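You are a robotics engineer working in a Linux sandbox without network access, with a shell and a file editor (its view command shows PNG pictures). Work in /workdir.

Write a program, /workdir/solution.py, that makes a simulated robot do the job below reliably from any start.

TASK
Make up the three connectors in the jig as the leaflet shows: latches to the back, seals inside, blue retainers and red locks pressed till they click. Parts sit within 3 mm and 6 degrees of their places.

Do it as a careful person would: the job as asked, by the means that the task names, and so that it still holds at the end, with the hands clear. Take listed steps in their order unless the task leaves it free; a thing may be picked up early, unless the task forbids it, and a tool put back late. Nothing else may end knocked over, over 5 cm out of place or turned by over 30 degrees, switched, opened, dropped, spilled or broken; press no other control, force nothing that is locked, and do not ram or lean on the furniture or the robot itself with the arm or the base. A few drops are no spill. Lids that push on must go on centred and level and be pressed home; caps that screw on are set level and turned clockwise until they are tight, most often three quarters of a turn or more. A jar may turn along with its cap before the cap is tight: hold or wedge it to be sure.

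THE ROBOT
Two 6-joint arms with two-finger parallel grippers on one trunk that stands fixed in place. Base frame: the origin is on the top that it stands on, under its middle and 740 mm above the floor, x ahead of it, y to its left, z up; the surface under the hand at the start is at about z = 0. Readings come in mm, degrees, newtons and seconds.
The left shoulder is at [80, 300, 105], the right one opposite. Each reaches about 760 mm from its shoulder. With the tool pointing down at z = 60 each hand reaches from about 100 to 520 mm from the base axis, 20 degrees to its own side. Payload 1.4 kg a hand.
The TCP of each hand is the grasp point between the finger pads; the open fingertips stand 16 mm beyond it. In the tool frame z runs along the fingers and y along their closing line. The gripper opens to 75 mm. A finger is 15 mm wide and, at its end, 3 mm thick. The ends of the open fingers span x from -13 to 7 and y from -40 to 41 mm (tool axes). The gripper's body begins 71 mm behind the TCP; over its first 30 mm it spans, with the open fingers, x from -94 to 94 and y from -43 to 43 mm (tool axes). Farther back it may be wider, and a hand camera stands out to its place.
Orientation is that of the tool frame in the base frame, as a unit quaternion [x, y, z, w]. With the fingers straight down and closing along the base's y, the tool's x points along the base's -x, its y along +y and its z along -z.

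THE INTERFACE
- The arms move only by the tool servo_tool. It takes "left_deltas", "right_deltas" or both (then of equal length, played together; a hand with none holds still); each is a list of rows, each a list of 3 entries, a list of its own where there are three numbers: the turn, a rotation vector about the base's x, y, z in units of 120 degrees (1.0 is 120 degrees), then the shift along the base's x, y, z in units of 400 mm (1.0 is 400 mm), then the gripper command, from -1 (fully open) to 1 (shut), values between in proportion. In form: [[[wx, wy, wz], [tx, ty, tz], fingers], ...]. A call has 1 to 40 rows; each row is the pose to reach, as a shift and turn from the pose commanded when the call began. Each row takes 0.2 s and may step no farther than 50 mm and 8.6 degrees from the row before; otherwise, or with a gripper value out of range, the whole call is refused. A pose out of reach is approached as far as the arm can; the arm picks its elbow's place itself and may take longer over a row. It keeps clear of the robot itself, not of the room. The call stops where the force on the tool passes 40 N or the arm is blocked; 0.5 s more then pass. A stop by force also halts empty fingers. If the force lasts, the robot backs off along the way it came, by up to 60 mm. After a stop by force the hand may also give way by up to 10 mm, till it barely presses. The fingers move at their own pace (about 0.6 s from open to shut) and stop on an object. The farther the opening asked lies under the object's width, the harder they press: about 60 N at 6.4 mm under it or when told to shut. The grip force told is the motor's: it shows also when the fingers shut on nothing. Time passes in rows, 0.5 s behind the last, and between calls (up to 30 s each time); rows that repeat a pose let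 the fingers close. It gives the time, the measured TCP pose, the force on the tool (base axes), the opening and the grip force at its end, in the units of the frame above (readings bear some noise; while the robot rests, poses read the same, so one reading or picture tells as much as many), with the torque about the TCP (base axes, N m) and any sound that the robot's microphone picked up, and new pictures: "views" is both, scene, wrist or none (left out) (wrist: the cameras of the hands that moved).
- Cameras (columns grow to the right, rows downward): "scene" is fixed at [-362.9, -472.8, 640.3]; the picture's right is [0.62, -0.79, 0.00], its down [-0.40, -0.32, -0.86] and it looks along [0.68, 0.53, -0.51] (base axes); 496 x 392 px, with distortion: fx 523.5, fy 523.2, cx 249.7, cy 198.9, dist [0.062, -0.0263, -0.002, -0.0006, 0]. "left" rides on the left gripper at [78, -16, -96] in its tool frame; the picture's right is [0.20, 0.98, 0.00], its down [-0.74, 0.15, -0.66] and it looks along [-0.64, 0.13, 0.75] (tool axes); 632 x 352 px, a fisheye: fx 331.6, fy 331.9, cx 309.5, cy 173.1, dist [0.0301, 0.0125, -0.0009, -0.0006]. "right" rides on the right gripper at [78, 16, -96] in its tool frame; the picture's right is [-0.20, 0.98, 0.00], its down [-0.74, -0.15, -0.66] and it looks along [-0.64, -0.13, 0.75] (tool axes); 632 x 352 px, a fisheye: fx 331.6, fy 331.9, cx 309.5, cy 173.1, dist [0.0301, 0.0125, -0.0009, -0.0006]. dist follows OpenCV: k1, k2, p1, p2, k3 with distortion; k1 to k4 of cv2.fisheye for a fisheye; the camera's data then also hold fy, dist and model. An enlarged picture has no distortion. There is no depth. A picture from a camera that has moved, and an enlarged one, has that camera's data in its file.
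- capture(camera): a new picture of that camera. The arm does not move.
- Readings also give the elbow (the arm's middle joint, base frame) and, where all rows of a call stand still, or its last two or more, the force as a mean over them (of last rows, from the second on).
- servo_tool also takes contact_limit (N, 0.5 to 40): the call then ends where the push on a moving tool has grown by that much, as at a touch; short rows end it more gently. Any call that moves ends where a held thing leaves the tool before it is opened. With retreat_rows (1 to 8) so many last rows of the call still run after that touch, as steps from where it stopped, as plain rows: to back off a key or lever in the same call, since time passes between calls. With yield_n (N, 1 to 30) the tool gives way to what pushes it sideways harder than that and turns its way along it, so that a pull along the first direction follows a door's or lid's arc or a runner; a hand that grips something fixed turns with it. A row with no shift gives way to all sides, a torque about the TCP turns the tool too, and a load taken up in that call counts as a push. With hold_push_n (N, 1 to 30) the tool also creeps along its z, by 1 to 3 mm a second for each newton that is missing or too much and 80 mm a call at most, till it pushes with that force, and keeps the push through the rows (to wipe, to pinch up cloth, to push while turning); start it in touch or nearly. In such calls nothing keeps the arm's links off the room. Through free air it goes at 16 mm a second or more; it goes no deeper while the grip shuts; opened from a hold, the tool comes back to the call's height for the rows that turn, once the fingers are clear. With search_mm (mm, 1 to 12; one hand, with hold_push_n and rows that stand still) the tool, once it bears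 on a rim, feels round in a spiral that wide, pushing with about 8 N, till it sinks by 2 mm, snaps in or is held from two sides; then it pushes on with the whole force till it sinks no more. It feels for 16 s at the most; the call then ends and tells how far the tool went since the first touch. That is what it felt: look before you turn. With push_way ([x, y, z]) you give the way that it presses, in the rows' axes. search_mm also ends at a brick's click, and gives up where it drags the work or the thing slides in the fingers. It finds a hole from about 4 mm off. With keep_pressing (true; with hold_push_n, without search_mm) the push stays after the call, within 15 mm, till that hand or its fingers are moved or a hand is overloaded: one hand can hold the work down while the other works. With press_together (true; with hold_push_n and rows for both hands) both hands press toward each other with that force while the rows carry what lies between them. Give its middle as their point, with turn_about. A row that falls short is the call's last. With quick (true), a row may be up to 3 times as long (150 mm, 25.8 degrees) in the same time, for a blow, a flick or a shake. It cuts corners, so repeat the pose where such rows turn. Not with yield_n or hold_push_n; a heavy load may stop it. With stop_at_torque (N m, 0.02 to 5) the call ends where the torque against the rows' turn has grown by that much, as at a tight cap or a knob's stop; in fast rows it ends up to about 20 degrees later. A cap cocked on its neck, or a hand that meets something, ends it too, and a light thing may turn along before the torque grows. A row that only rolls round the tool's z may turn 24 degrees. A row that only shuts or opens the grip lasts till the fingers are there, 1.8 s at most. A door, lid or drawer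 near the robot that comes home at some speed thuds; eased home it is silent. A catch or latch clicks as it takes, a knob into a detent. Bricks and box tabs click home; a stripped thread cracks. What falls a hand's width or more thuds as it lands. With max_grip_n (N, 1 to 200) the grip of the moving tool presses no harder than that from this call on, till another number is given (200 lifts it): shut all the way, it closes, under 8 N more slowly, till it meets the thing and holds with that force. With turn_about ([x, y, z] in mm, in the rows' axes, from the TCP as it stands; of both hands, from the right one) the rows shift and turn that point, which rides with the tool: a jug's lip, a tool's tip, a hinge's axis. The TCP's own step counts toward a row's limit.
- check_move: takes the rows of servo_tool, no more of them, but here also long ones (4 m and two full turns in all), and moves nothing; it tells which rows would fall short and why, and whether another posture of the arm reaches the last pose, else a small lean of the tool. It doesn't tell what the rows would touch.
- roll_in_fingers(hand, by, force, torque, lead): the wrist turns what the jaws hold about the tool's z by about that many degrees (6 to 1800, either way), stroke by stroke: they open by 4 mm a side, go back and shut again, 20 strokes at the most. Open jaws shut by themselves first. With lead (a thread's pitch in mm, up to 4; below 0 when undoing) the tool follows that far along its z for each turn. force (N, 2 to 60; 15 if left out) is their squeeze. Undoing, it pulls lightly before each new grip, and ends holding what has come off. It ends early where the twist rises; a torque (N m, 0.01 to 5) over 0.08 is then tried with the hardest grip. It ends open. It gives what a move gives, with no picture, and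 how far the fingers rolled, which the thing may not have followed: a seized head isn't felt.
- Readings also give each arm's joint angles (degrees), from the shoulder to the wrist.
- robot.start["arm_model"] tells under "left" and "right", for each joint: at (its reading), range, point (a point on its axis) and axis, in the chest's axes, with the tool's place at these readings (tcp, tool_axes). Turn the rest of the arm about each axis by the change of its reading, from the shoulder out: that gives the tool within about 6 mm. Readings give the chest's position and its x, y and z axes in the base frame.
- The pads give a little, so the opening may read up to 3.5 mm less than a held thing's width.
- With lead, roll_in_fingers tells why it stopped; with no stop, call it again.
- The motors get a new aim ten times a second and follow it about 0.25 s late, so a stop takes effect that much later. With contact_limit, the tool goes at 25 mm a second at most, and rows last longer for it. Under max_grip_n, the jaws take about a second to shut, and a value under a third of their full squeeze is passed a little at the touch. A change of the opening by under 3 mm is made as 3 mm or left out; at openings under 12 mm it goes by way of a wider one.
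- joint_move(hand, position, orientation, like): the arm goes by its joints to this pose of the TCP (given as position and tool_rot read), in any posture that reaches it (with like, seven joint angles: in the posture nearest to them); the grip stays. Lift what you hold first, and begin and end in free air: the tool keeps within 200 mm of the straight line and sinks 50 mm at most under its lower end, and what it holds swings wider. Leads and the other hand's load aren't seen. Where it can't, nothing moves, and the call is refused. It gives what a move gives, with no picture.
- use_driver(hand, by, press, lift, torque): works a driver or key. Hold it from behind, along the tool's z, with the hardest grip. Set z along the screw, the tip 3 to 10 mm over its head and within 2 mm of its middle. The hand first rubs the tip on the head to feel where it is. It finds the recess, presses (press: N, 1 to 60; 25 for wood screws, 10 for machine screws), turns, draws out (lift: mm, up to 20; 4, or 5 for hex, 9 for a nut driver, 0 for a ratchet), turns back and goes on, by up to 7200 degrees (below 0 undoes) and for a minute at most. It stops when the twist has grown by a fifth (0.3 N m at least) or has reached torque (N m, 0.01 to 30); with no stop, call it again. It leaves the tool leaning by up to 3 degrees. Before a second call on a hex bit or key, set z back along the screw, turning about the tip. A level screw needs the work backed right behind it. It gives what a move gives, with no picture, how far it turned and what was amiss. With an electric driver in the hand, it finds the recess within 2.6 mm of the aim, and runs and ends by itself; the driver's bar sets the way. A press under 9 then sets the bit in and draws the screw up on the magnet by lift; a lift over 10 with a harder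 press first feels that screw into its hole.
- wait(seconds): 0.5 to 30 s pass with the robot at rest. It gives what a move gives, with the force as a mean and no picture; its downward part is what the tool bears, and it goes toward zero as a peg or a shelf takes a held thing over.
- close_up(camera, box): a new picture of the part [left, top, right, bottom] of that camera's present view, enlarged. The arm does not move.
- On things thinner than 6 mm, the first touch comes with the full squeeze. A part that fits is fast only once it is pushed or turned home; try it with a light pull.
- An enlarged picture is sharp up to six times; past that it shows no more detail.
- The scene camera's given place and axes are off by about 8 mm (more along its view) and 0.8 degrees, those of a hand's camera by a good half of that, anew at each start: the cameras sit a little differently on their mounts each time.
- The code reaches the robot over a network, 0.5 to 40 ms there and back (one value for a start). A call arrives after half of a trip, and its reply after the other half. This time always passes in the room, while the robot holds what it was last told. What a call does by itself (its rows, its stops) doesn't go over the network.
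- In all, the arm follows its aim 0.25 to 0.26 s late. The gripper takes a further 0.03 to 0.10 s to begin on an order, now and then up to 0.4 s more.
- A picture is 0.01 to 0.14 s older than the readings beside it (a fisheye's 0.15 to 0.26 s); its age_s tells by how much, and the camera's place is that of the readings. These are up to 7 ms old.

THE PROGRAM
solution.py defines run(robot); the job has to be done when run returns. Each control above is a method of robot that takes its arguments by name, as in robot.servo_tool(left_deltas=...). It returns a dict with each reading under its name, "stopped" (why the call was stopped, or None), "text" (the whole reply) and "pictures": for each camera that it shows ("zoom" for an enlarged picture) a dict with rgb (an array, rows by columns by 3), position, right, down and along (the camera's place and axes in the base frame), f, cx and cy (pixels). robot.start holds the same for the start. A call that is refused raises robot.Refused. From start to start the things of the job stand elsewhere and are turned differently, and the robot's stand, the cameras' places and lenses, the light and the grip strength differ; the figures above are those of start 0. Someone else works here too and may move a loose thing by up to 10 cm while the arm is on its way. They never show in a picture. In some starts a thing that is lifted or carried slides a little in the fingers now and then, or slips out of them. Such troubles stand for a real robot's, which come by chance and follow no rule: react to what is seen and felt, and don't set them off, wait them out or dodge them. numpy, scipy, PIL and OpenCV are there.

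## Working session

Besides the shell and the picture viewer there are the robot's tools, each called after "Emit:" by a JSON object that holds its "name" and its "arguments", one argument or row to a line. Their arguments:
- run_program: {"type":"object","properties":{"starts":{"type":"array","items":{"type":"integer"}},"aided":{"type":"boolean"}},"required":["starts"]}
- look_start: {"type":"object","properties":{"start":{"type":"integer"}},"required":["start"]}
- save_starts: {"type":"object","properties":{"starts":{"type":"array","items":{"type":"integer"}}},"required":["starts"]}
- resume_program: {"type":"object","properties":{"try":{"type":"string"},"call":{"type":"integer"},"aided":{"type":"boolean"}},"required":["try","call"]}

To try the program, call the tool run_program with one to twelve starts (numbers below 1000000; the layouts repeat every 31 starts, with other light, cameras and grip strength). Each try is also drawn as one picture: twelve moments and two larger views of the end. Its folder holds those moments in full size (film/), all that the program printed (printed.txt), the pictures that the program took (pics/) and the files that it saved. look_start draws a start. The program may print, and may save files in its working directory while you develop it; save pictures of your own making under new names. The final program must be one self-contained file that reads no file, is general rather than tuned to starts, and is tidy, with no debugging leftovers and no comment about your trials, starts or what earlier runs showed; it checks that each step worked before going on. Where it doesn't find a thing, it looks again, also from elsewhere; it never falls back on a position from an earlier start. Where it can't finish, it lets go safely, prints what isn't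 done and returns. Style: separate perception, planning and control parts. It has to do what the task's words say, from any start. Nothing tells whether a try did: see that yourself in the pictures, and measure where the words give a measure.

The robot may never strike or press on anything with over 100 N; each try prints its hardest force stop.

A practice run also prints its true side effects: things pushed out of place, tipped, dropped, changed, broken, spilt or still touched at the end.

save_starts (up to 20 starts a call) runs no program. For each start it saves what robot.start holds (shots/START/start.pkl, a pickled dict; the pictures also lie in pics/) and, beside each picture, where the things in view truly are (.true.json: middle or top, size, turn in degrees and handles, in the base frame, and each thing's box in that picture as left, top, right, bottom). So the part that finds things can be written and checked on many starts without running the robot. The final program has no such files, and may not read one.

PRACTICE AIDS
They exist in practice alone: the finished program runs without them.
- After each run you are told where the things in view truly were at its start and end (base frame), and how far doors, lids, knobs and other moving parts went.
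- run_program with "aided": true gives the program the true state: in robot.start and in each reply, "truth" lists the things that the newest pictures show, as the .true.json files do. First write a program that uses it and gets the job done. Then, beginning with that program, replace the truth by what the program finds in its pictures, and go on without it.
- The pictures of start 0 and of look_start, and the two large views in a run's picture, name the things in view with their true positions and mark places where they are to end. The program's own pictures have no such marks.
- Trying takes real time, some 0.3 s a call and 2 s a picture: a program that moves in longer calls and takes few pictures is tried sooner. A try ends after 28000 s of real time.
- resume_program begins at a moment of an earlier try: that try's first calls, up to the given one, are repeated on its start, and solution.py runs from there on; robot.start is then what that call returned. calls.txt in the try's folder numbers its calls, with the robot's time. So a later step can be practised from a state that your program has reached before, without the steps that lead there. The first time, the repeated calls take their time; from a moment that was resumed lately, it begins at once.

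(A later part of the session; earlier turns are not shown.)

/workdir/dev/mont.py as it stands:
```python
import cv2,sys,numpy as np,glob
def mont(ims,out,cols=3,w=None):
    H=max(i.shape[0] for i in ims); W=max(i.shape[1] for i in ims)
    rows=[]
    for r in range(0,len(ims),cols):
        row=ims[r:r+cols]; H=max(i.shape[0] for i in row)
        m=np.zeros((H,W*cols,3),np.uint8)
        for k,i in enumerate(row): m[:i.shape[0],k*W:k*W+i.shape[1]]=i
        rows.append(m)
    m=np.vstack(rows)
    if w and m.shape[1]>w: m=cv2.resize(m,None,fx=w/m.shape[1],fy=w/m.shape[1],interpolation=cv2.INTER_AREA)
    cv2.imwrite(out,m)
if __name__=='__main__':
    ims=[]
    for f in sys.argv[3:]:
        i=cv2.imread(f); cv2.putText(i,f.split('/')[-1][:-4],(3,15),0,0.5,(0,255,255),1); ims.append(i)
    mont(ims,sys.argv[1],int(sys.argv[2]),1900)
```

```bash
cd /workdir; f=runs/015_start1/log.txt; n=$(grep -n "> insert left (seal, 2)" $f | head -1 | cut -d: -f1); sed -n "$n,\$p" $f | grep -v "> slide\|> push\|> settle\|> set_f\|> in_hand\|> sight\|< sight\|< in_hand\|> locate\|< locate" | cut -c1-190 | head -190
```

```text
 270  356.8   > insert left (seal, 2) <[-0.1  0.2 22.7] yaw90.4 z[-0.01  0.01 -1.  ]>
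 270  356.8    > enter left (seal, 2) <[-0.1  0.2 22.7] yaw90.4 z[-0.01  0.01 -1.  ]>
 270  356.8     > carry left (seal, 2) <[-0.1  0.2 22.7] yaw90.4 z[-0.01  0.01 -1.  ]> (<[271.2  68.1  48.5] yaw-90.6 z[0. 0. 1.]>, <[271.2  68.1  48.5] yaw89.4 z[0. 0. 1.]>) 24
 272  360.3     < carry <[271.2  68.1  48.5] yaw89.4 z[0. 0. 1.]>
 273  360.3         ov71 track seal2 Fit(1.00/84 <[-0.1  0.2 22.7] yaw90.6 z[-0.    0.02 -1.  ]>)
 273  360.3        ov72 track housing2 Fit(0.92/143 <[271.4  68.   13.2] yaw-90.2 z[ 0. -0.  1.]>)
 275  365.3        = [0.16 0.32 1.18] [-0.07  0.01  0.16] F [0.6, -0.4, 1.7] w 37.6 14.4
 276  365.3         ov73 track seal2 Fit(1.00/82 <[-0.   0.2 22.5] yaw90.8 z[-0.    0.02 -1.  ]>)
 276  365.3        ov74 track housing2 Fit(0.97/132 <[271.2  67.5  12.7] yaw-90.3 z[ 0. -0.  1.]>)
 279  373.1        = [ 0.37  0.2  -0.04] [0.13 0.24 0.1 ] F [0.3, 1.0, 1.2] w 37.6 13.8
 280  373.1         ov75 track seal2 Fit(1.00/81 <[-0.   0.1 22.6] yaw90.9 z[-0.    0.03 -1.  ]>)
 280  373.1        ov76 track housing2 Fit(0.96/127 <[271.3  67.4  12.6] yaw-90.3 z[ 0. -0.  1.]>)
 280  373.1    < enter (<[-0.   0.1 22.6] yaw90.9 z[-0.    0.03 -1.  ]>, <[271.4  67.3  32.6] yaw89.7 z[ 0. -0.  1.]>, 16.00)
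 281  375.1       = [ 1.38 -0.64  0.55] [-0.14 -0.11  0.09] F [0.9, 0.0, 2.6] w 37.6 14.3
 282  376.4       = [ 1.57 -0.54  0.24] [-0.02 -0.22  0.09] F [0.31, -0.04, 6.04] w 37.6 13.7
 283  377.7       = [-0.09 -0.    0.31] [-0.12  0.11  0.  ] F [-1.05, 1.48, 1.88] w 37.6 13.3
 283  377.7    > let_go left (seal, 2) 39.60
 284  379.4        = F [-1.19, 1.26, 1.64] w 49.6 0.1
 285  381.4        = [-0.3   0.42 -3.06] [ 0.56  0.58 -0.1 ] F [0.3, 1.3, -2.8] w 49.6 0.1
 286  382.9      = F [0.72, 0.3, -2.44] w 49.6 0.1
 286  382.9   > gap_to_seat left (seal, 2)
 287  382.9      ov77 track housing2 Fit(0.91/203 <[270.8  67.9  13.2] yaw-90.6 z[ 0. -0.  1.]>)
 287  382.9   < gap_to_seat (0.49, 0.97, 0.91)
 287  382.9      truth ([275.0, 70.0, 38.0], -91.0, 0) ([282.0, 70.0, 31.0], -90.0, 0)
 287  382.9   > press left (seal, 2)
 288  388.3       = F [1.04, -0.63, -1.1] w 0.0 19.2
 292  397.2       = [0.03 0.1  0.33] [-0.15 -0.02  0.05] F [0.6, 0.4, 1.3] w 0.0 20.0
 293  399.5       = [ 0.08 -0.43  1.22] [-0.31 -0.18  0.04] F [0.1, 0.7, 2.3] w 0.0 19.0
 294  400.8       = [-0.03 -0.83  0.22] [-0.31 -0.02 -0.12] F [0.25, 0.79, 4.84] w 0.0 19.7
 294  400.8    # press 3 [-0.02 -0.92  0.23]
 295  402.1       = [-0.33 -0.83 -0.28] [-0.14 -0.18  0.04] F [0.15, 0.89, 7.49] w 0.0 19.4
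 295  402.1    # press 6 [-0.28 -0.87 -0.28]
 296  403.5       = [-0.94 -1.12 -0.88] [-0.14 -0.18 -0.12] F [0.73, -0.25, 11.71] w 0.0 19.9
 296  403.5    # press 10 [-0.89 -1.16 -0.88]
 297  404.8       = [-0.83 -0.83 -1.27] [-0.14 -0.02 -0.12] F [-0.79, 1.1, 14.5] w 0.0 18.9
 297  404.8    # press 14 [-0.83 -0.87 -1.27]
 298  406.1       = [-0.93 -1.13 -1.57] [-0.14 -0.02 -0.12] F [-1.41, 2.55, 18.2] w 0.0 19.1
 298  406.1    # press 18 [-0.93 -1.17 -1.57]
 299  407.4       = [-1.03 -1.03 -1.97] [-0.14 -0.02  0.05] F [0.68, -1.03, 23.07] w 0.0 19.7
 299  407.4    # press 22 [-1.03 -1.07 -1.97]
 300  408.8       = [-1.63 -0.83 -2.96] [0.1  0.23 0.05] F [-0.26, 1.36, 26.12] w 0.0 19.6
 300  408.8    # press 26 [-1.7  -0.8  -2.96]
 301  410.1       = [-2.94  0.15 -5.84] [ 0.58  0.71 -0.11] F [0.55, -0.52, 28.67] w 0.0 19.8
 301  410.1    # press 30 [-3.14  0.32 -5.85]
 302  411.4       = [-3.04  0.44 -7.14] [ 0.75  0.88 -0.1 ] F [-1.15, 1.97, 31.06] w 0.0 19.6
 302  411.4    # press 34 [-3.28  0.65 -7.15]
 303  415.1       = [ 2.8  -0.97  7.13] [-0.4  -1.38 -0.02] F [0.83, -0.55, 6.81] w 0.0 19.1
 304  417.1       = [-0.5   0.75 -2.48] [ 0.57  0.25 -0.15] F [0.8, 0.1, -1.8] w 0.0 19.7
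 305  419.0       = F [0.34, 0.51, -2.43] w 49.6 0.0
 305  419.0   > gap_to_seat left (seal, 2)
 306  419.0      ov78 track housing2 Fit(0.87/228 <[271.5  67.2  13.3] yaw-90.6 z[0.01 0.   1.  ]>)
 306  419.0   < gap_to_seat (-0.72, 0.93, 0.87)
 306  419.0      truth ([275.0, 70.0, 38.0], -91.0, 0) ([282.0, 70.0, 31.0], -90.0, 0)
 306  419.0  STATE 306
 306  419.0  > install (retainer, 2)
 306  419.0   > survey ((retainer, 2))
 306  419.0   # plan left -3 <[353.8 312.3  -0. ] yaw0.0 z[0. 0. 1.]>
 306  419.0   > pick left (retainer, 2)
 307  421.5       = F [1.55, -1.18, -1.44] w 34.8 0.0
 311  428.9       ov79 track retainer2 Fit(1.00/144 <[386.9 173.9  -0.8] yaw88.3 z[ 0.01 -0.    1.  ]>)
 311  428.9       truth ([389.0, 176.0, 7.0], 89.0, 0) ([282.0, 70.0, 31.0], -90.0, 0)
 313  433.9       = [-0.    0.05 -0.4 ] [-0.12  0.01  0.02] F [0.5, 0.9, 2.0] w 34.8 0.0
 314  435.3       = [ 0.88 -0.42  0.43] [-0.11  0.01  0.02] F [0.1, 0.4, 1.5] w 34.8 0.0
 315  435.3       ov80 track retainer2 Fit(1.00/142 <[386.8 171.    0.3] yaw88.1 z[0.   0.01 1.  ]>)
 315  435.3       truth ([389.0, 176.0, 7.0], 89.0, 0) ([282.0, 70.0, 31.0], -90.0, 0)
 316  436.8       = [-0.32 -0.29 -3.93] [0.25 0.76 0.28] F [0.4, 0.7, -1.5] w 34.8 0.0
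 318  441.7       = [ 0.02  0.28 -0.31] [ 0.14  0.13 -0.13] F [1.2, 0.9, 1.6] w 34.8 0.0
 319  443.2       = [ 0.71 -0.29  0.37] [ 0.06  0.21 -0.13] F [-0.4, 0.1, 2.1] w 34.8 0.1
 320  443.2       ov81 track retainer2 Fit(1.00/141 <[386.7 171.1   0.2] yaw88.1 z[0.   0.01 1.  ]>)
 320  443.2       truth ([389.0, 176.0, 7.0], 89.0, 0) ([282.0, 70.0, 31.0], -90.0, 0)
 321  446.1       = F [1.29, 0.61, 1.9] w 21.2 33.5
 322  448.3       = [-0.65 -0.48 -3.43] [ 0.25  0.73 -0.16] F [0.3, -0.9, -2.8] w 21.2 33.8
 323  448.3       ov82 track retainer2 Fit(1.00/113 <[ 1.5 -0.1 21.7] yaw-180.0 z[-0.01 -0.   -1.  ]>)
 323  448.3   < pick <[ 1.5 -0.1 21.7] yaw-180.0 z[-0.01 -0.   -1.  ]>
 323  448.3      truth ([388.0, 174.0, 45.0], 89.0, 1) ([282.0, 70.0, 31.0], -90.0, 0)
 323  448.3   > set_down left (retainer, 2) <[ 1.5 -0.1 21.7] yaw-180.0 z[-0.01 -0.   -1.  ]> <[353.8 312.3  -0. ] yaw0.0 z[0. 0. 1.]>
 323  448.3    > carry left (retainer, 2) <[ 1.5 -0.1 21.7] yaw-180.0 z[-0.01 -0.   -1.  ]> (<[353.8 312.3  -0. ] yaw0.0 z[0. 0. 1.]>) 42.00
 325  453.4    < carry <[353.8 312.3  -0. ] yaw0.0 z[0. 0. 1.]>
 326  453.4       ov83 track retainer2 Fit(0.98/112 <[ 1.6 -0.1 22.9] yaw179.5 z[ 0. -0. -1.]>)
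 327  455.6       = [-0.28  3.77  1.82] [ 0.72 -0.21  0.21] F [1.3, -0.7, 4.6] w 21.2 33.9
 327  455.6    > let_go left (retainer, 2) 23.20
 328  457.8        = F [-0.58, -0.14, -0.16] w 33.2 0.1
 329  459.7        = [-1.35  1.66 -2.46] [ 0.23  0.46 -0.11] F [-1.3, -0.4, -2.2] w 33.2 0.0
 329  459.7   > survey ((retainer, 2))
 329  459.7   # plan left 0 None
 329  459.7   > pick left (retainer, 2)
 330  461.5       = F [-0.58, -0.18, -2.56] w 59.2 0.1
 333  465.7       ov84 track retainer2 Fit(1.00/145 <[354.7 316.   -0.7] yaw-0.6 z[ 0.01 -0.01  1.  ]>)
 333  465.7       truth ([356.0, 317.0, 7.0], 0.0, 0) ([282.0, 70.0, 31.0], -90.0, 0)
 335  470.7       = [-0.16 -0.73 -0.32] [-0.21 -0.01  0.04] F [0.2, 0.8, 2.1] w 59.2 0.1
 336  472.3       = [ 0.83 -0.77  0.89] [-0.21 -0.01 -0.12] F [0.8, 1.3, 2.2] w 59.2 0.0
 337  472.3       ov85 track retainer2 Fit(1.00/215 <[354.4 315.4  -0.6] yaw-0.6 z[ 0.01 -0.04  1.  ]>)
 337  472.3       truth ([356.0, 317.0, 7.0], 0.0, 0) ([282.0, 70.0, 31.0], -90.0, 0)
 338  475.0       = F [-1.03, 0.7, 2.08] w 45.2 36.5
 339  477.1       = [-0.45  0.09 -2.73] [-0.    0.65  0.01] F [0.8, -0.4, -3.1] w 45.0 35.9
 340  477.1       ov86 track retainer2 Fit(1.00/178 <[ 0.8 -0.1 24.9] yaw-89.4 z[ 0.04  0.01 -1.  ]>)
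 340  477.1   < pick <[ 0.8 -0.1 24.9] yaw-89.4 z[ 0.04  0.01 -1.  ]>
 340  477.1      truth ([357.0, 317.0, 44.0], 0.0, 3) ([282.0, 70.0, 31.0], -90.0, 0)
 340  477.1   > insert left (retainer, 2) <[ 0.8 -0.1 24.9] yaw-89.4 z[ 0.04  0.01 -1.  ]>
 340  477.1    > enter left (retainer, 2) <[ 0.8 -0.1 24.9] yaw-89.4 z[ 0.04  0.01 -1.  ]>
 340  477.1     > carry left (retainer, 2) <[ 0.8 -0.1 24.9] yaw-89.4 z[ 0.04  0.01 -1.  ]> (<[271.2  68.1  48.5] yaw-90.6 z[0. 0. 1.]>, <[271.2  68.1  48.5] yaw89.4 z[0. 0. 1.]>) 24
 342  482.2     < carry <[271.2  68.1  48.5] yaw-90.6 z[0. 0. 1.]>
 343  482.2         ov87 track retainer2 Fit(0.99/154 <[ 0.7 -0.1 24.9] yaw-89.6 z[ 0.04  0.01 -1.  ]>)
 343  482.2        ov88 track housing2 Fit(0.91/116 <[270.1  67.7  13.1] yaw-90.6 z[ 0.01 -0.    1.  ]>)
 344  484.8        = [ 0.48 -0.01  0.65] [-0.08  0.16  0.26] F [0.8, -0.8, 1.4] w 45.0 35.3
 345  484.8         ov89 track retainer2 Fit(0.99/148 <[ 0.9 -0.2 24.9] yaw-89.3 z[ 0.04  0.01 -1.  ]>)
 345  484.8        ov90 track housing2 Fit(0.94/91 <[271.1  67.3  12.8] yaw-90.5 z[ 0. -0.  1.]>)
 347  490.0        = [-0.03 -0.3   1.14] [-0.36  0.    0.06] F [1.3, 0.3, 2.3] w 45.0 35.9
 348  490.0         ov91 track retainer2 Fit(0.99/148 <[ 1.  -0.2 24.7] yaw-89.3 z[ 0.04  0.01 -1.  ]>)
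 348  490.0        ov92 track housing2 Fit(0.94/78 <[271.4  67.4  12.8] yaw-90.5 z[-0. -0.  1.]>)
 348  490.0    < enter (<[ 1.  -0.2 24.7] yaw-89.3 z[ 0.04  0.01 -1.  ]>, <[271.3  67.3  43.3] yaw-90.5 z[-0. -0.  1.]>, 5.50)
 349  492.0       = [-0.13 -0.52  2.01] [ 0.06  0.08 -0.15] F [1.7, -0.7, 3.6] w 45.0 36.8
 350  493.3       = [-0.03 -0.32  1.51] [ 0.18 -0.03 -0.04] F [2.62, -1.87, 7.5] w 45.0 36.0
 351  494.6       = [ 0.06 -0.22  0.81] [ 0.18 -0.03 -0.04] F [0.81, -0.37, 9.67] w 45.0 36.1
 352  495.9       = [0.47 0.47 0.3 ] [ 0.17 -0.03 -0.04] F [3.07, -2.6, 14.52] w 45.0 36.2
 353  497.9       = [-0.89 -0.79  1.61] [-0.11  0.11  0.  ] F [0.02, 0.24, 3.0] w 45.0 36.0
 353  497.9    > let_go left (retainer, 2) 47.00
 354  499.8        = F [-0.47, 0.82, 1.97] w 57.0 0.1
 355  501.7        = [-0.11  0.12 -2.57] [ 0.57  0.46 -0.12] F [0.1, 0.1, -2.5] w 57.0 0.1
 356  503.4      = F [1.15, -0.7, -1.75] w 50.0 0.1
 356  503.4   > gap_to_seat left (retainer, 2)
 357  503.4      ov93 track housing2 Fit(0.89/103 <[270.9  68.3  13.4] yaw-90.2 z[-0. -0.  1.]>)
 357  503.4   < gap_to_seat (1.76, 0.99, 0.89)
 357  503.4      truth ([275.0, 70.0, 52.0], -89.0, 0) ([282.0, 70.0, 31.0], -90.0, 0)
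 357  503.4   > press left (retainer, 2)
 358  508.8       = F [1.07, -0.65, -1.2] w 0.0 9.6
 362  515.0       = [-0.09 -0.09  0.25] [-0.04 -0.11 -0.16] F [-0.9, 0.5, 2.1] w 0.0 9.6
 363  517.3       = [-0.53 -0.39  2.24] [-0.04 -0.22 -0.05] F [0.8, -0.6, 2.8] w 0.0 9.7
 364  518.7       = [-0.43 -0.3   1.94] [-0.04 -0.22 -0.05] F [-0.06, 0.41, 6.07] w 0.0 9.2
 364  518.7    # press 3 [-0.37 -0.31  1.93]
 365  520.0       = [-0.63 -0.2   1.54] [-0.04 -0.22 -0.05] F [-0.85, 1.34, 8.77] w 0.0 9.3
 365  520.0    # press 6 [-0.57 -0.21  1.54]
 366  521.3       = [-0.64 -0.3   1.14] [ 0.08 -0.22 -0.05] F [-0.8, 1.67, 12.47] w 0.0 9.7
 366  521.3    # press 10 [-0.57 -0.28  1.13]
 367  522.6       = [-0.54 -0.1   0.54] [ 0.08 -0.22  0.06] F [0.75, -0.03, 16.7] w 0.0 9.7
 367  522.6    # press 14 [-0.48 -0.08  0.53]
 368  524.0       ! servo_tool None ['heard: snap'] ['heard']
 368  524.0       = [ 0.26  0.29 -0.67] [ 0.19 -0.34  0.06] F [1.53, -1.32, 21.05] w 0.0 9.4
 368  524.0    # press 18 [ 0.35  0.34 -0.68]
 369  525.3       = [-0.24 -0.11 -1.07] [ 0.31 -0.22  0.06] F [-1.14, 2.23, 22.15] w 0.0 9.6
 369  525.3    # press 22 [-0.18 -0.02 -1.07]
 370  526.6       = [-1.04  0.78 -2.65] [0.54 0.01 0.07] F [-0.5, 1.2, 26.05] w 0.0 9.4
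 370  526.6    # press 26 [-1.04  0.93 -2.65]
 371  528.0       = [-1.73  1.56 -5.34] [0.88 0.35 0.07] F [0.79, -0.3, 28.89] w 0.0 9.1
 371  528.0    # press 30 [-1.83  1.81 -5.33]
 372  529.3       = [-1.43  1.26 -5.93] [0.99 0.47 0.07] F [0.62, 0.52, 32.51] w 0.0 9.4
 372  529.3    # press 34 [-1.56  1.53 -5.92]
 373  533.0       = [ 0.89 -1.76  6.58] [-0.92 -0.58 -0.01] F [0.06, 1.75, 6.34] w 0.0 9.6
 374  534.9       = [-0.63  0.22 -3.68] [0.46 0.23 0.  ] F [0.0, -0.8, -2.2] w 0.0 8.9
 375  536.9       = F [-0.19, 0.97, -2.77] w 50.0 0.0
 375  536.9   > gap_to_seat left (retainer, 2)
 376  536.9      ov94 track housing2 Fit(0.96/92 <[271.   67.7  13.1] yaw-90.1 z[-0. -0.  1.]>)
 376  536.9   < gap_to_seat (0.64, 0.99, 0.96)
 376  536.9      truth ([275.0, 70.0, 50.0], -89.0, 0) ([282.0, 70.0, 31.0], -89.0, 0)
 376  536.9  STATE 376
 376  536.9  > install (lock, 2)
 376  536.9   > survey ((lock, 2))
 376  536.9   # plan left 0 None
 376  536.9   > pick left (lock, 2)
 377  539.1       = F [0.74, -0.05, -1.86] w 32.0 0.0
 381  546.3       ov95 track lock2 Fit(0.94/38 <[206.4  97.4   5. ] yaw-45.4 z[-0.71 -0.7  -0.01]>)
 381  546.3       truth ([200.0, 90.0, 5.0], -45.0, 90) ([282.0, 70.0, 31.0], -89.0, 0)
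 382  548.8       = [0.34 0.75 0.32] [-0.05  0.39  0.32] F [1.5, -0.1, 1.2] w 32.0 0.1
 383  550.1       = [-0.23  0.43  2.44] [-0.23  0.31  0.17] F [0.2, 1.1, 4.0] w 32.0 0.5
 384  550.1       ov96 track lock2 Fit(0.97/68 <[206.4  97.5   6.3] yaw-45.4 z[-0.71 -0.7  -0.  ]>)
 384  550.1       truth ([200.0, 90.0, 5.0], -45.0, 90) ([282.0, 70.0, 31.0], -89.0, 0)
 385  551.5       = [-0.1   0.54 -1.55] [ 0.03 -0.02  0.21] F [0.3, -1.2, -2.0] w 32.0 0.0
 386  553.9       = [ 0.47  0.29 -0.11] [-0.14  0.31  0.35] F [0.4, -0.6, 1.6] w 32.0 0.0
 387  555.2       = [0.39 0.25 0.86] [-0.11  0.32  0.24] F [0.5, 0.1, 3.9] w 32.0 0.1
 388  555.2       ov97 track lock2 Fit(0.96/57 <[206.1  97.2   6.4] yaw-45.6 z[-0.71 -0.7   0.  ]>)
 388  555.2       truth ([200.0, 90.0, 5.0], -45.0, 90) ([282.0, 70.0, 31.0], -89.0, 0)
 389  558.5       = F [0.12, -0.17, 2.11] w 18.0 15.8
 390  560.6       = [ 0.28  0.62 -1.93] [ 0.21 -0.06  0.29] F [0.2, 0.8, -2.4] w 18.0 16.1
 391  560.6       ov98 track lock2 Fit(0.98/43 <[14.   0.1 23.5] yaw90.1 z[-0.86 -0.   -0.51]>)
 391  560.6   < pick <[14.   0.1 23.5] yaw90.1 z[-0.86 -0.   -0.51]>
 391  560.6      truth ([199.0, 91.0, 45.0], -44.0, 90) ([282.0, 70.0, 31.0], -89.0, 0)
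 391  560.6   > turn_lock left (lock, 2) <[14.   0.1 23.5] yaw90.1 z[-0.86 -0.   -0.51]>
 391  560.6    > carry left (lock, 2) <[14.   0.1 23.5] yaw90.1 z[-0.86 -0.   -0.51]> (<[300.9  67.8  43.5] yaw89.3 z[ 0.6  -0.01  0.8 ]>) 24
 394  570.4    < carry <[300.9  67.8  43.5] yaw89.3 z[ 0.6  -0.01  0.8 ]>
 395  572.7       = [ 0.69 -0.02  0.4 ] [-0.41  0.14  0.  ] F [0.4, 0.8, 1.0] w 18.0 15.8
 396  573.9       = [0.46 0.37 0.28] [0.02 0.03 0.2 ] F [1.7, -0.1, 1.8] w 18.0 15.8
 399  581.0       = [ 6.57  0.86 -0.2 ] [-0.2  -1.75  0.05] F [-2.5, 1.8, -1.6] w 18.0 15.8
 400  582.5       = [ 0.06  1.79 -2.98] [0.57 0.46 0.01] F [-0.5, 0.0, -2.7] w 18.0 16.4
 401  582.5       ov99 track lock2 Fit(0.54/48 <[-3.6  0.3 34.1] yaw90.1 z[ 0.04 -0.   -1.  ]>)
 401  582.5       ov100 track lock2 Fit(0.71/61 <[-8.9 -0.4 11. ] yaw89.6 z[ 0.82 -0.01 -0.58]>)
 401  582.5       ov101 track lock2 Fit(0.50/33 <[-18.1   0.1  24.1] yaw90.1 z[ 0.72 -0.   -0.69]>)
 401  582.5       ov102 track lock2 Fit(0.51/33 <[-14.2   0.1  27.4] yaw90.1 z[ 0.55 -0.   -0.83]>)
 401  582.5       ov103 track lock2 Fit(0.67/64 <[-2.5 -0.1 21.9] yaw88.5 z[ 0.38 -0.04 -0.93]>)
 401  582.5       ov104 track lock2 Fit(0.84/47 <[-4.7  0.4 26.4] yaw89.8 z[ 0.32 -0.   -0.95]>)
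 401  582.5       ov105 track lock2 Fit(0.62/55 <[-3.7  2.1 34.4] yaw87.0 z[ 0.03 -0.06 -1.  ]>)
```

```bash
cd /workdir && f=runs/015_start0/log.txt; n=$(grep -n "> install (retainer, 2)" $f | head -1 | cut -d: -f1); sed -n "$n,\$p" $f | grep  "plan\|truth\|ov[0-9]\|set_down\|> pick" | cut -c1-150 | head -40; grep -n "in_hand left (lock\|< in_hand\|= \[" runs/015_start1/log.txt | tail -22 | cut -c1-170; ls runs/015_start0/ov | tail -3;  python dev/mont.py tmp/a.png 4 runs/015_start1/ov/{095,097,098,104}.jpg $(ls runs/015_start1/ov/*.jpg | tail -1) $(ls runs/015_start0/ov/*.jpg | tail -14 | head -3)
```

```text
 312  399.6   # plan left -9 <[151.5 131.3  -0. ] yaw120.0 z[0. 0. 1.]>
 312  399.6   > pick left (retainer, 2)
 316  405.1       ov74 track retainer2 Fit(0.94/167 <[ 241.3 -159.6    2.5] yaw163.8 z[0.01 0.02 1.  ]>)
 316  405.1       truth ([236.0, -153.0, 7.0], -16.0, 0) ([282.0, 70.0, 31.0], -90.0, 0)
 320  411.5       ov75 track retainer2 Fit(0.98/164 <[ 241.4 -159.1    2.4] yaw163.4 z[0.01 0.01 1.  ]>)
 320  411.5       truth ([236.0, -153.0, 7.0], -16.0, 0) ([282.0, 70.0, 31.0], -90.0, 0)
 325  419.2       ov76 track retainer2 Fit(0.99/164 <[ 241.4 -159.     2.4] yaw163.4 z[0.01 0.01 1.  ]>)
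 325  419.2       truth ([236.0, -153.0, 7.0], -16.0, 0) ([282.0, 70.0, 31.0], -90.0, 0)
 330  427.1       ov77 track retainer2 Fit(0.95/165 <[ 241.2 -159.3    2.4] yaw163.5 z[0.02 0.01 1.  ]>)
 330  427.1       truth ([236.0, -153.0, 7.0], -16.0, 0) ([282.0, 70.0, 31.0], -90.0, 0)
 331  428.8   # plan left -9 <[151.5 131.3  -0. ] yaw120.0 z[0. 0. 1.]>
 331  428.8   > pick left (retainer, 2)
 335  432.4       ov78 track retainer2 Fit(0.92/167 <[ 241.8 -159.3    2.7] yaw163.8 z[0.01 0.02 1.  ]>)
 335  432.4       truth ([236.0, -153.0, 7.0], -16.0, 0) ([282.0, 70.0, 31.0], -90.0, 0)
 341  443.9       ov79 track retainer2 Fit(0.98/164 <[ 241.5 -158.9    2.5] yaw163.5 z[0.01 0.01 1.  ]>)
 341  443.9       truth ([236.0, -153.0, 7.0], -16.0, 0) ([282.0, 70.0, 31.0], -90.0, 0)
 344  449.0       ov80 track retainer2 Fit(0.86/136 <[ 7.3  0.  23. ] yaw-90.0 z[-0.35  0.   -0.94]>)
 344  449.0      truth ([234.0, -151.0, 42.0], -16.0, 1) ([282.0, 70.0, 31.0], -90.0, 0)
 344  449.0   > set_down left (retainer, 2) <[ 7.3  0.  23. ] yaw-90.0 z[-0.35  0.   -0.94]> <[151.5 131.3  -0. ] yaw120.0 z[0. 0. 1.]>
 347  453.1       ov81 track retainer2 Fit(0.80/136 <[ 7.3  0.  23. ] yaw-89.9 z[-0.35  0.   -0.94]>)
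 347  453.1       ov82 track retainer2 Fit(0.42/133 <[-3.4 -0.8 29.5] yaw-89.8 z[ 0.46  0.   -0.89]>)
 347  453.1       ov83 track retainer2 Fit(0.39/129 <[-1.9 -0.2 22. ] yaw-90.2 z[ 0.5  -0.01 -0.87]>)
 347  453.1       ov84 track retainer2 Fit(0.49/145 <[-2.1 -0.7 32.6] yaw-90.1 z[ 0.17 -0.   -0.98]>)
 347  453.1       ov85 track retainer2 Fit(0.63/174 <[ 2.6 -0.5 28.4] yaw-89.7 z[-0.06  0.01 -1.  ]>)
 347  453.1       ov86 track retainer2 Fit(0.80/136 <[ 7.3  0.  23. ] yaw-89.9 z[-0.35  0.   -0.94]>)
 347  453.1       ov87 track retainer2 Fit(0.80/136 <[ 7.3  0.  23. ] yaw-89.9 z[-0.35  0.   -0.94]>)
 347  453.1       ov88 track retainer2 Fit(0.80/136 <[ 7.3  0.  23. ] yaw-89.9 z[-0.35  0.   -0.94]>)
 347  453.1       ov89 track retainer2 Fit(0.39/170 <[10.   0.4 21.8] yaw-90.5 z[-0.65 -0.01 -0.76]>)
 347  453.1       ov90 track retainer2 Fit(0.31/136 <[15.6 -2.6 13.1] yaw-90.6 z[-0.88  0.   -0.48]>)
 347  453.1       ov91 track retainer2 Fit(0.45/160 <[15.3  0.7 15.3] yaw-90.3 z[-0.94  0.   -0.35]>)
 347  453.1       ov92 track retainer2 Fit(0.44/180 <[15.7 -0.1 13.4] yaw-89.3 z[-0.96 -0.01 -0.27]>)
    self.set_down(arm, part, held, place)
  File "solution.py", line 1433, in set_down
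703: 399  581.0       = [ 6.57  0.86 -0.2 ] [-0.2  -1.75  0.05] F [-2.5, 1.8, -1.6] w 18.0 15.8
705: 400  582.5       = [ 0.06  1.79 -2.98] [0.57 0.46 0.01] F [-0.5, 0.0, -2.7] w 18.0 16.4
706: 400  582.5    > in_hand left (lock, 2) <[-3.5  0.1 33.5] yaw90.1 z[ 0. -0. -1.]>
719: 401  582.5    < in_hand <[13.4  0.1 26. ] yaw90.1 z[-0.85 -0.   -0.52]>
723: 404  587.7       = [-0.44  0.12 -0.25] [-0.31  0.22  0.03] F [1.7, -1.3, 1.0] w 18.0 15.8
725: 405  588.8       = [-0.36 -0.28 -0.06] [-0.31  0.11  0.03] F [-0.7, 1.2, 0.6] w 18.0 15.9
727: 408  596.2       = [6.59 0.11 0.26] [-0.31 -1.64  0.05] F [-2.6, 1.7, -1.5] w 18.0 16.2
729: 409  597.8       = [ 0.16  1.4  -2.38] [0.34 0.34 0.01] F [-0.8, -0.1, -3.1] w 18.0 16.2
730: 409  597.8    > in_hand left (lock, 2) <[-4.1  0.1 35.8] yaw89.9 z[ 0. -0. -1.]>
743: 410  597.8    < in_hand <[13.   0.2 26.5] yaw90.8 z[-0.79 -0.01 -0.61]>
747: 413  602.7       = [1.06 0.66 1.01] [-0.38  0.16 -0.25] F [0.6, 0.5, 1.8] w 18.0 16.8
749: 414  603.9       = [1.04 0.95 0.51] [-0.28  0.27 -0.12] F [0.2, 0.7, 2.2] w 18.0 16.1
751: 416  609.1       = [ 6.62  1.29 -0.96] [ 0.03 -1.52 -0.06] F [-3.5, 3.1, -2.2] w 18.0 15.7
753: 417  610.6       = [ 0.36  1.3  -2.88] [ 0.34  0.34 -0.22] F [-1.3, 0.8, -2.8] w 18.0 16.0
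754: 417  610.6    > in_hand left (lock, 2) <[-3.3  0.2 34.5] yaw91.0 z[ 0.   -0.01 -1.  ]>
767: 418  610.6    < in_hand <[13.4  0.1 26. ] yaw91.0 z[-0.85 -0.   -0.52]>
771: 421  615.8       = [-0.35  0.28 -0.57] [ 0.05  0.1  -0.02] F [0.2, 0.2, 2.5] w 18.0 16.5
773: 422  616.9       = [-0.06 -0.13  0.12] [-0.06 -0.03 -0.04] F [-1.5, 2.6, 1.2] w 18.0 16.1
775: 425  624.3       = [ 6.68  0.36 -0.54] [ 0.04 -1.52  0.17] F [-3.1, 2.7, -2.2] w 18.0 16.2
777: 426  625.8       = [ 0.36  1.59 -1.88] [0.45 0.34 0.12] F [-0.6, 0.9, -3.3] w 18.0 16.2
778: 426  625.8    > in_hand left (lock, 2) <[-4.   0.1 35.8] yaw91.4 z[-0. -0. -1.]>
791: 427  625.8    < in_hand <[13.4  0.2 25.9] yaw91.1 z[-0.85 -0.01 -0.53]>
090.jpg
091.jpg
092.jpg
```

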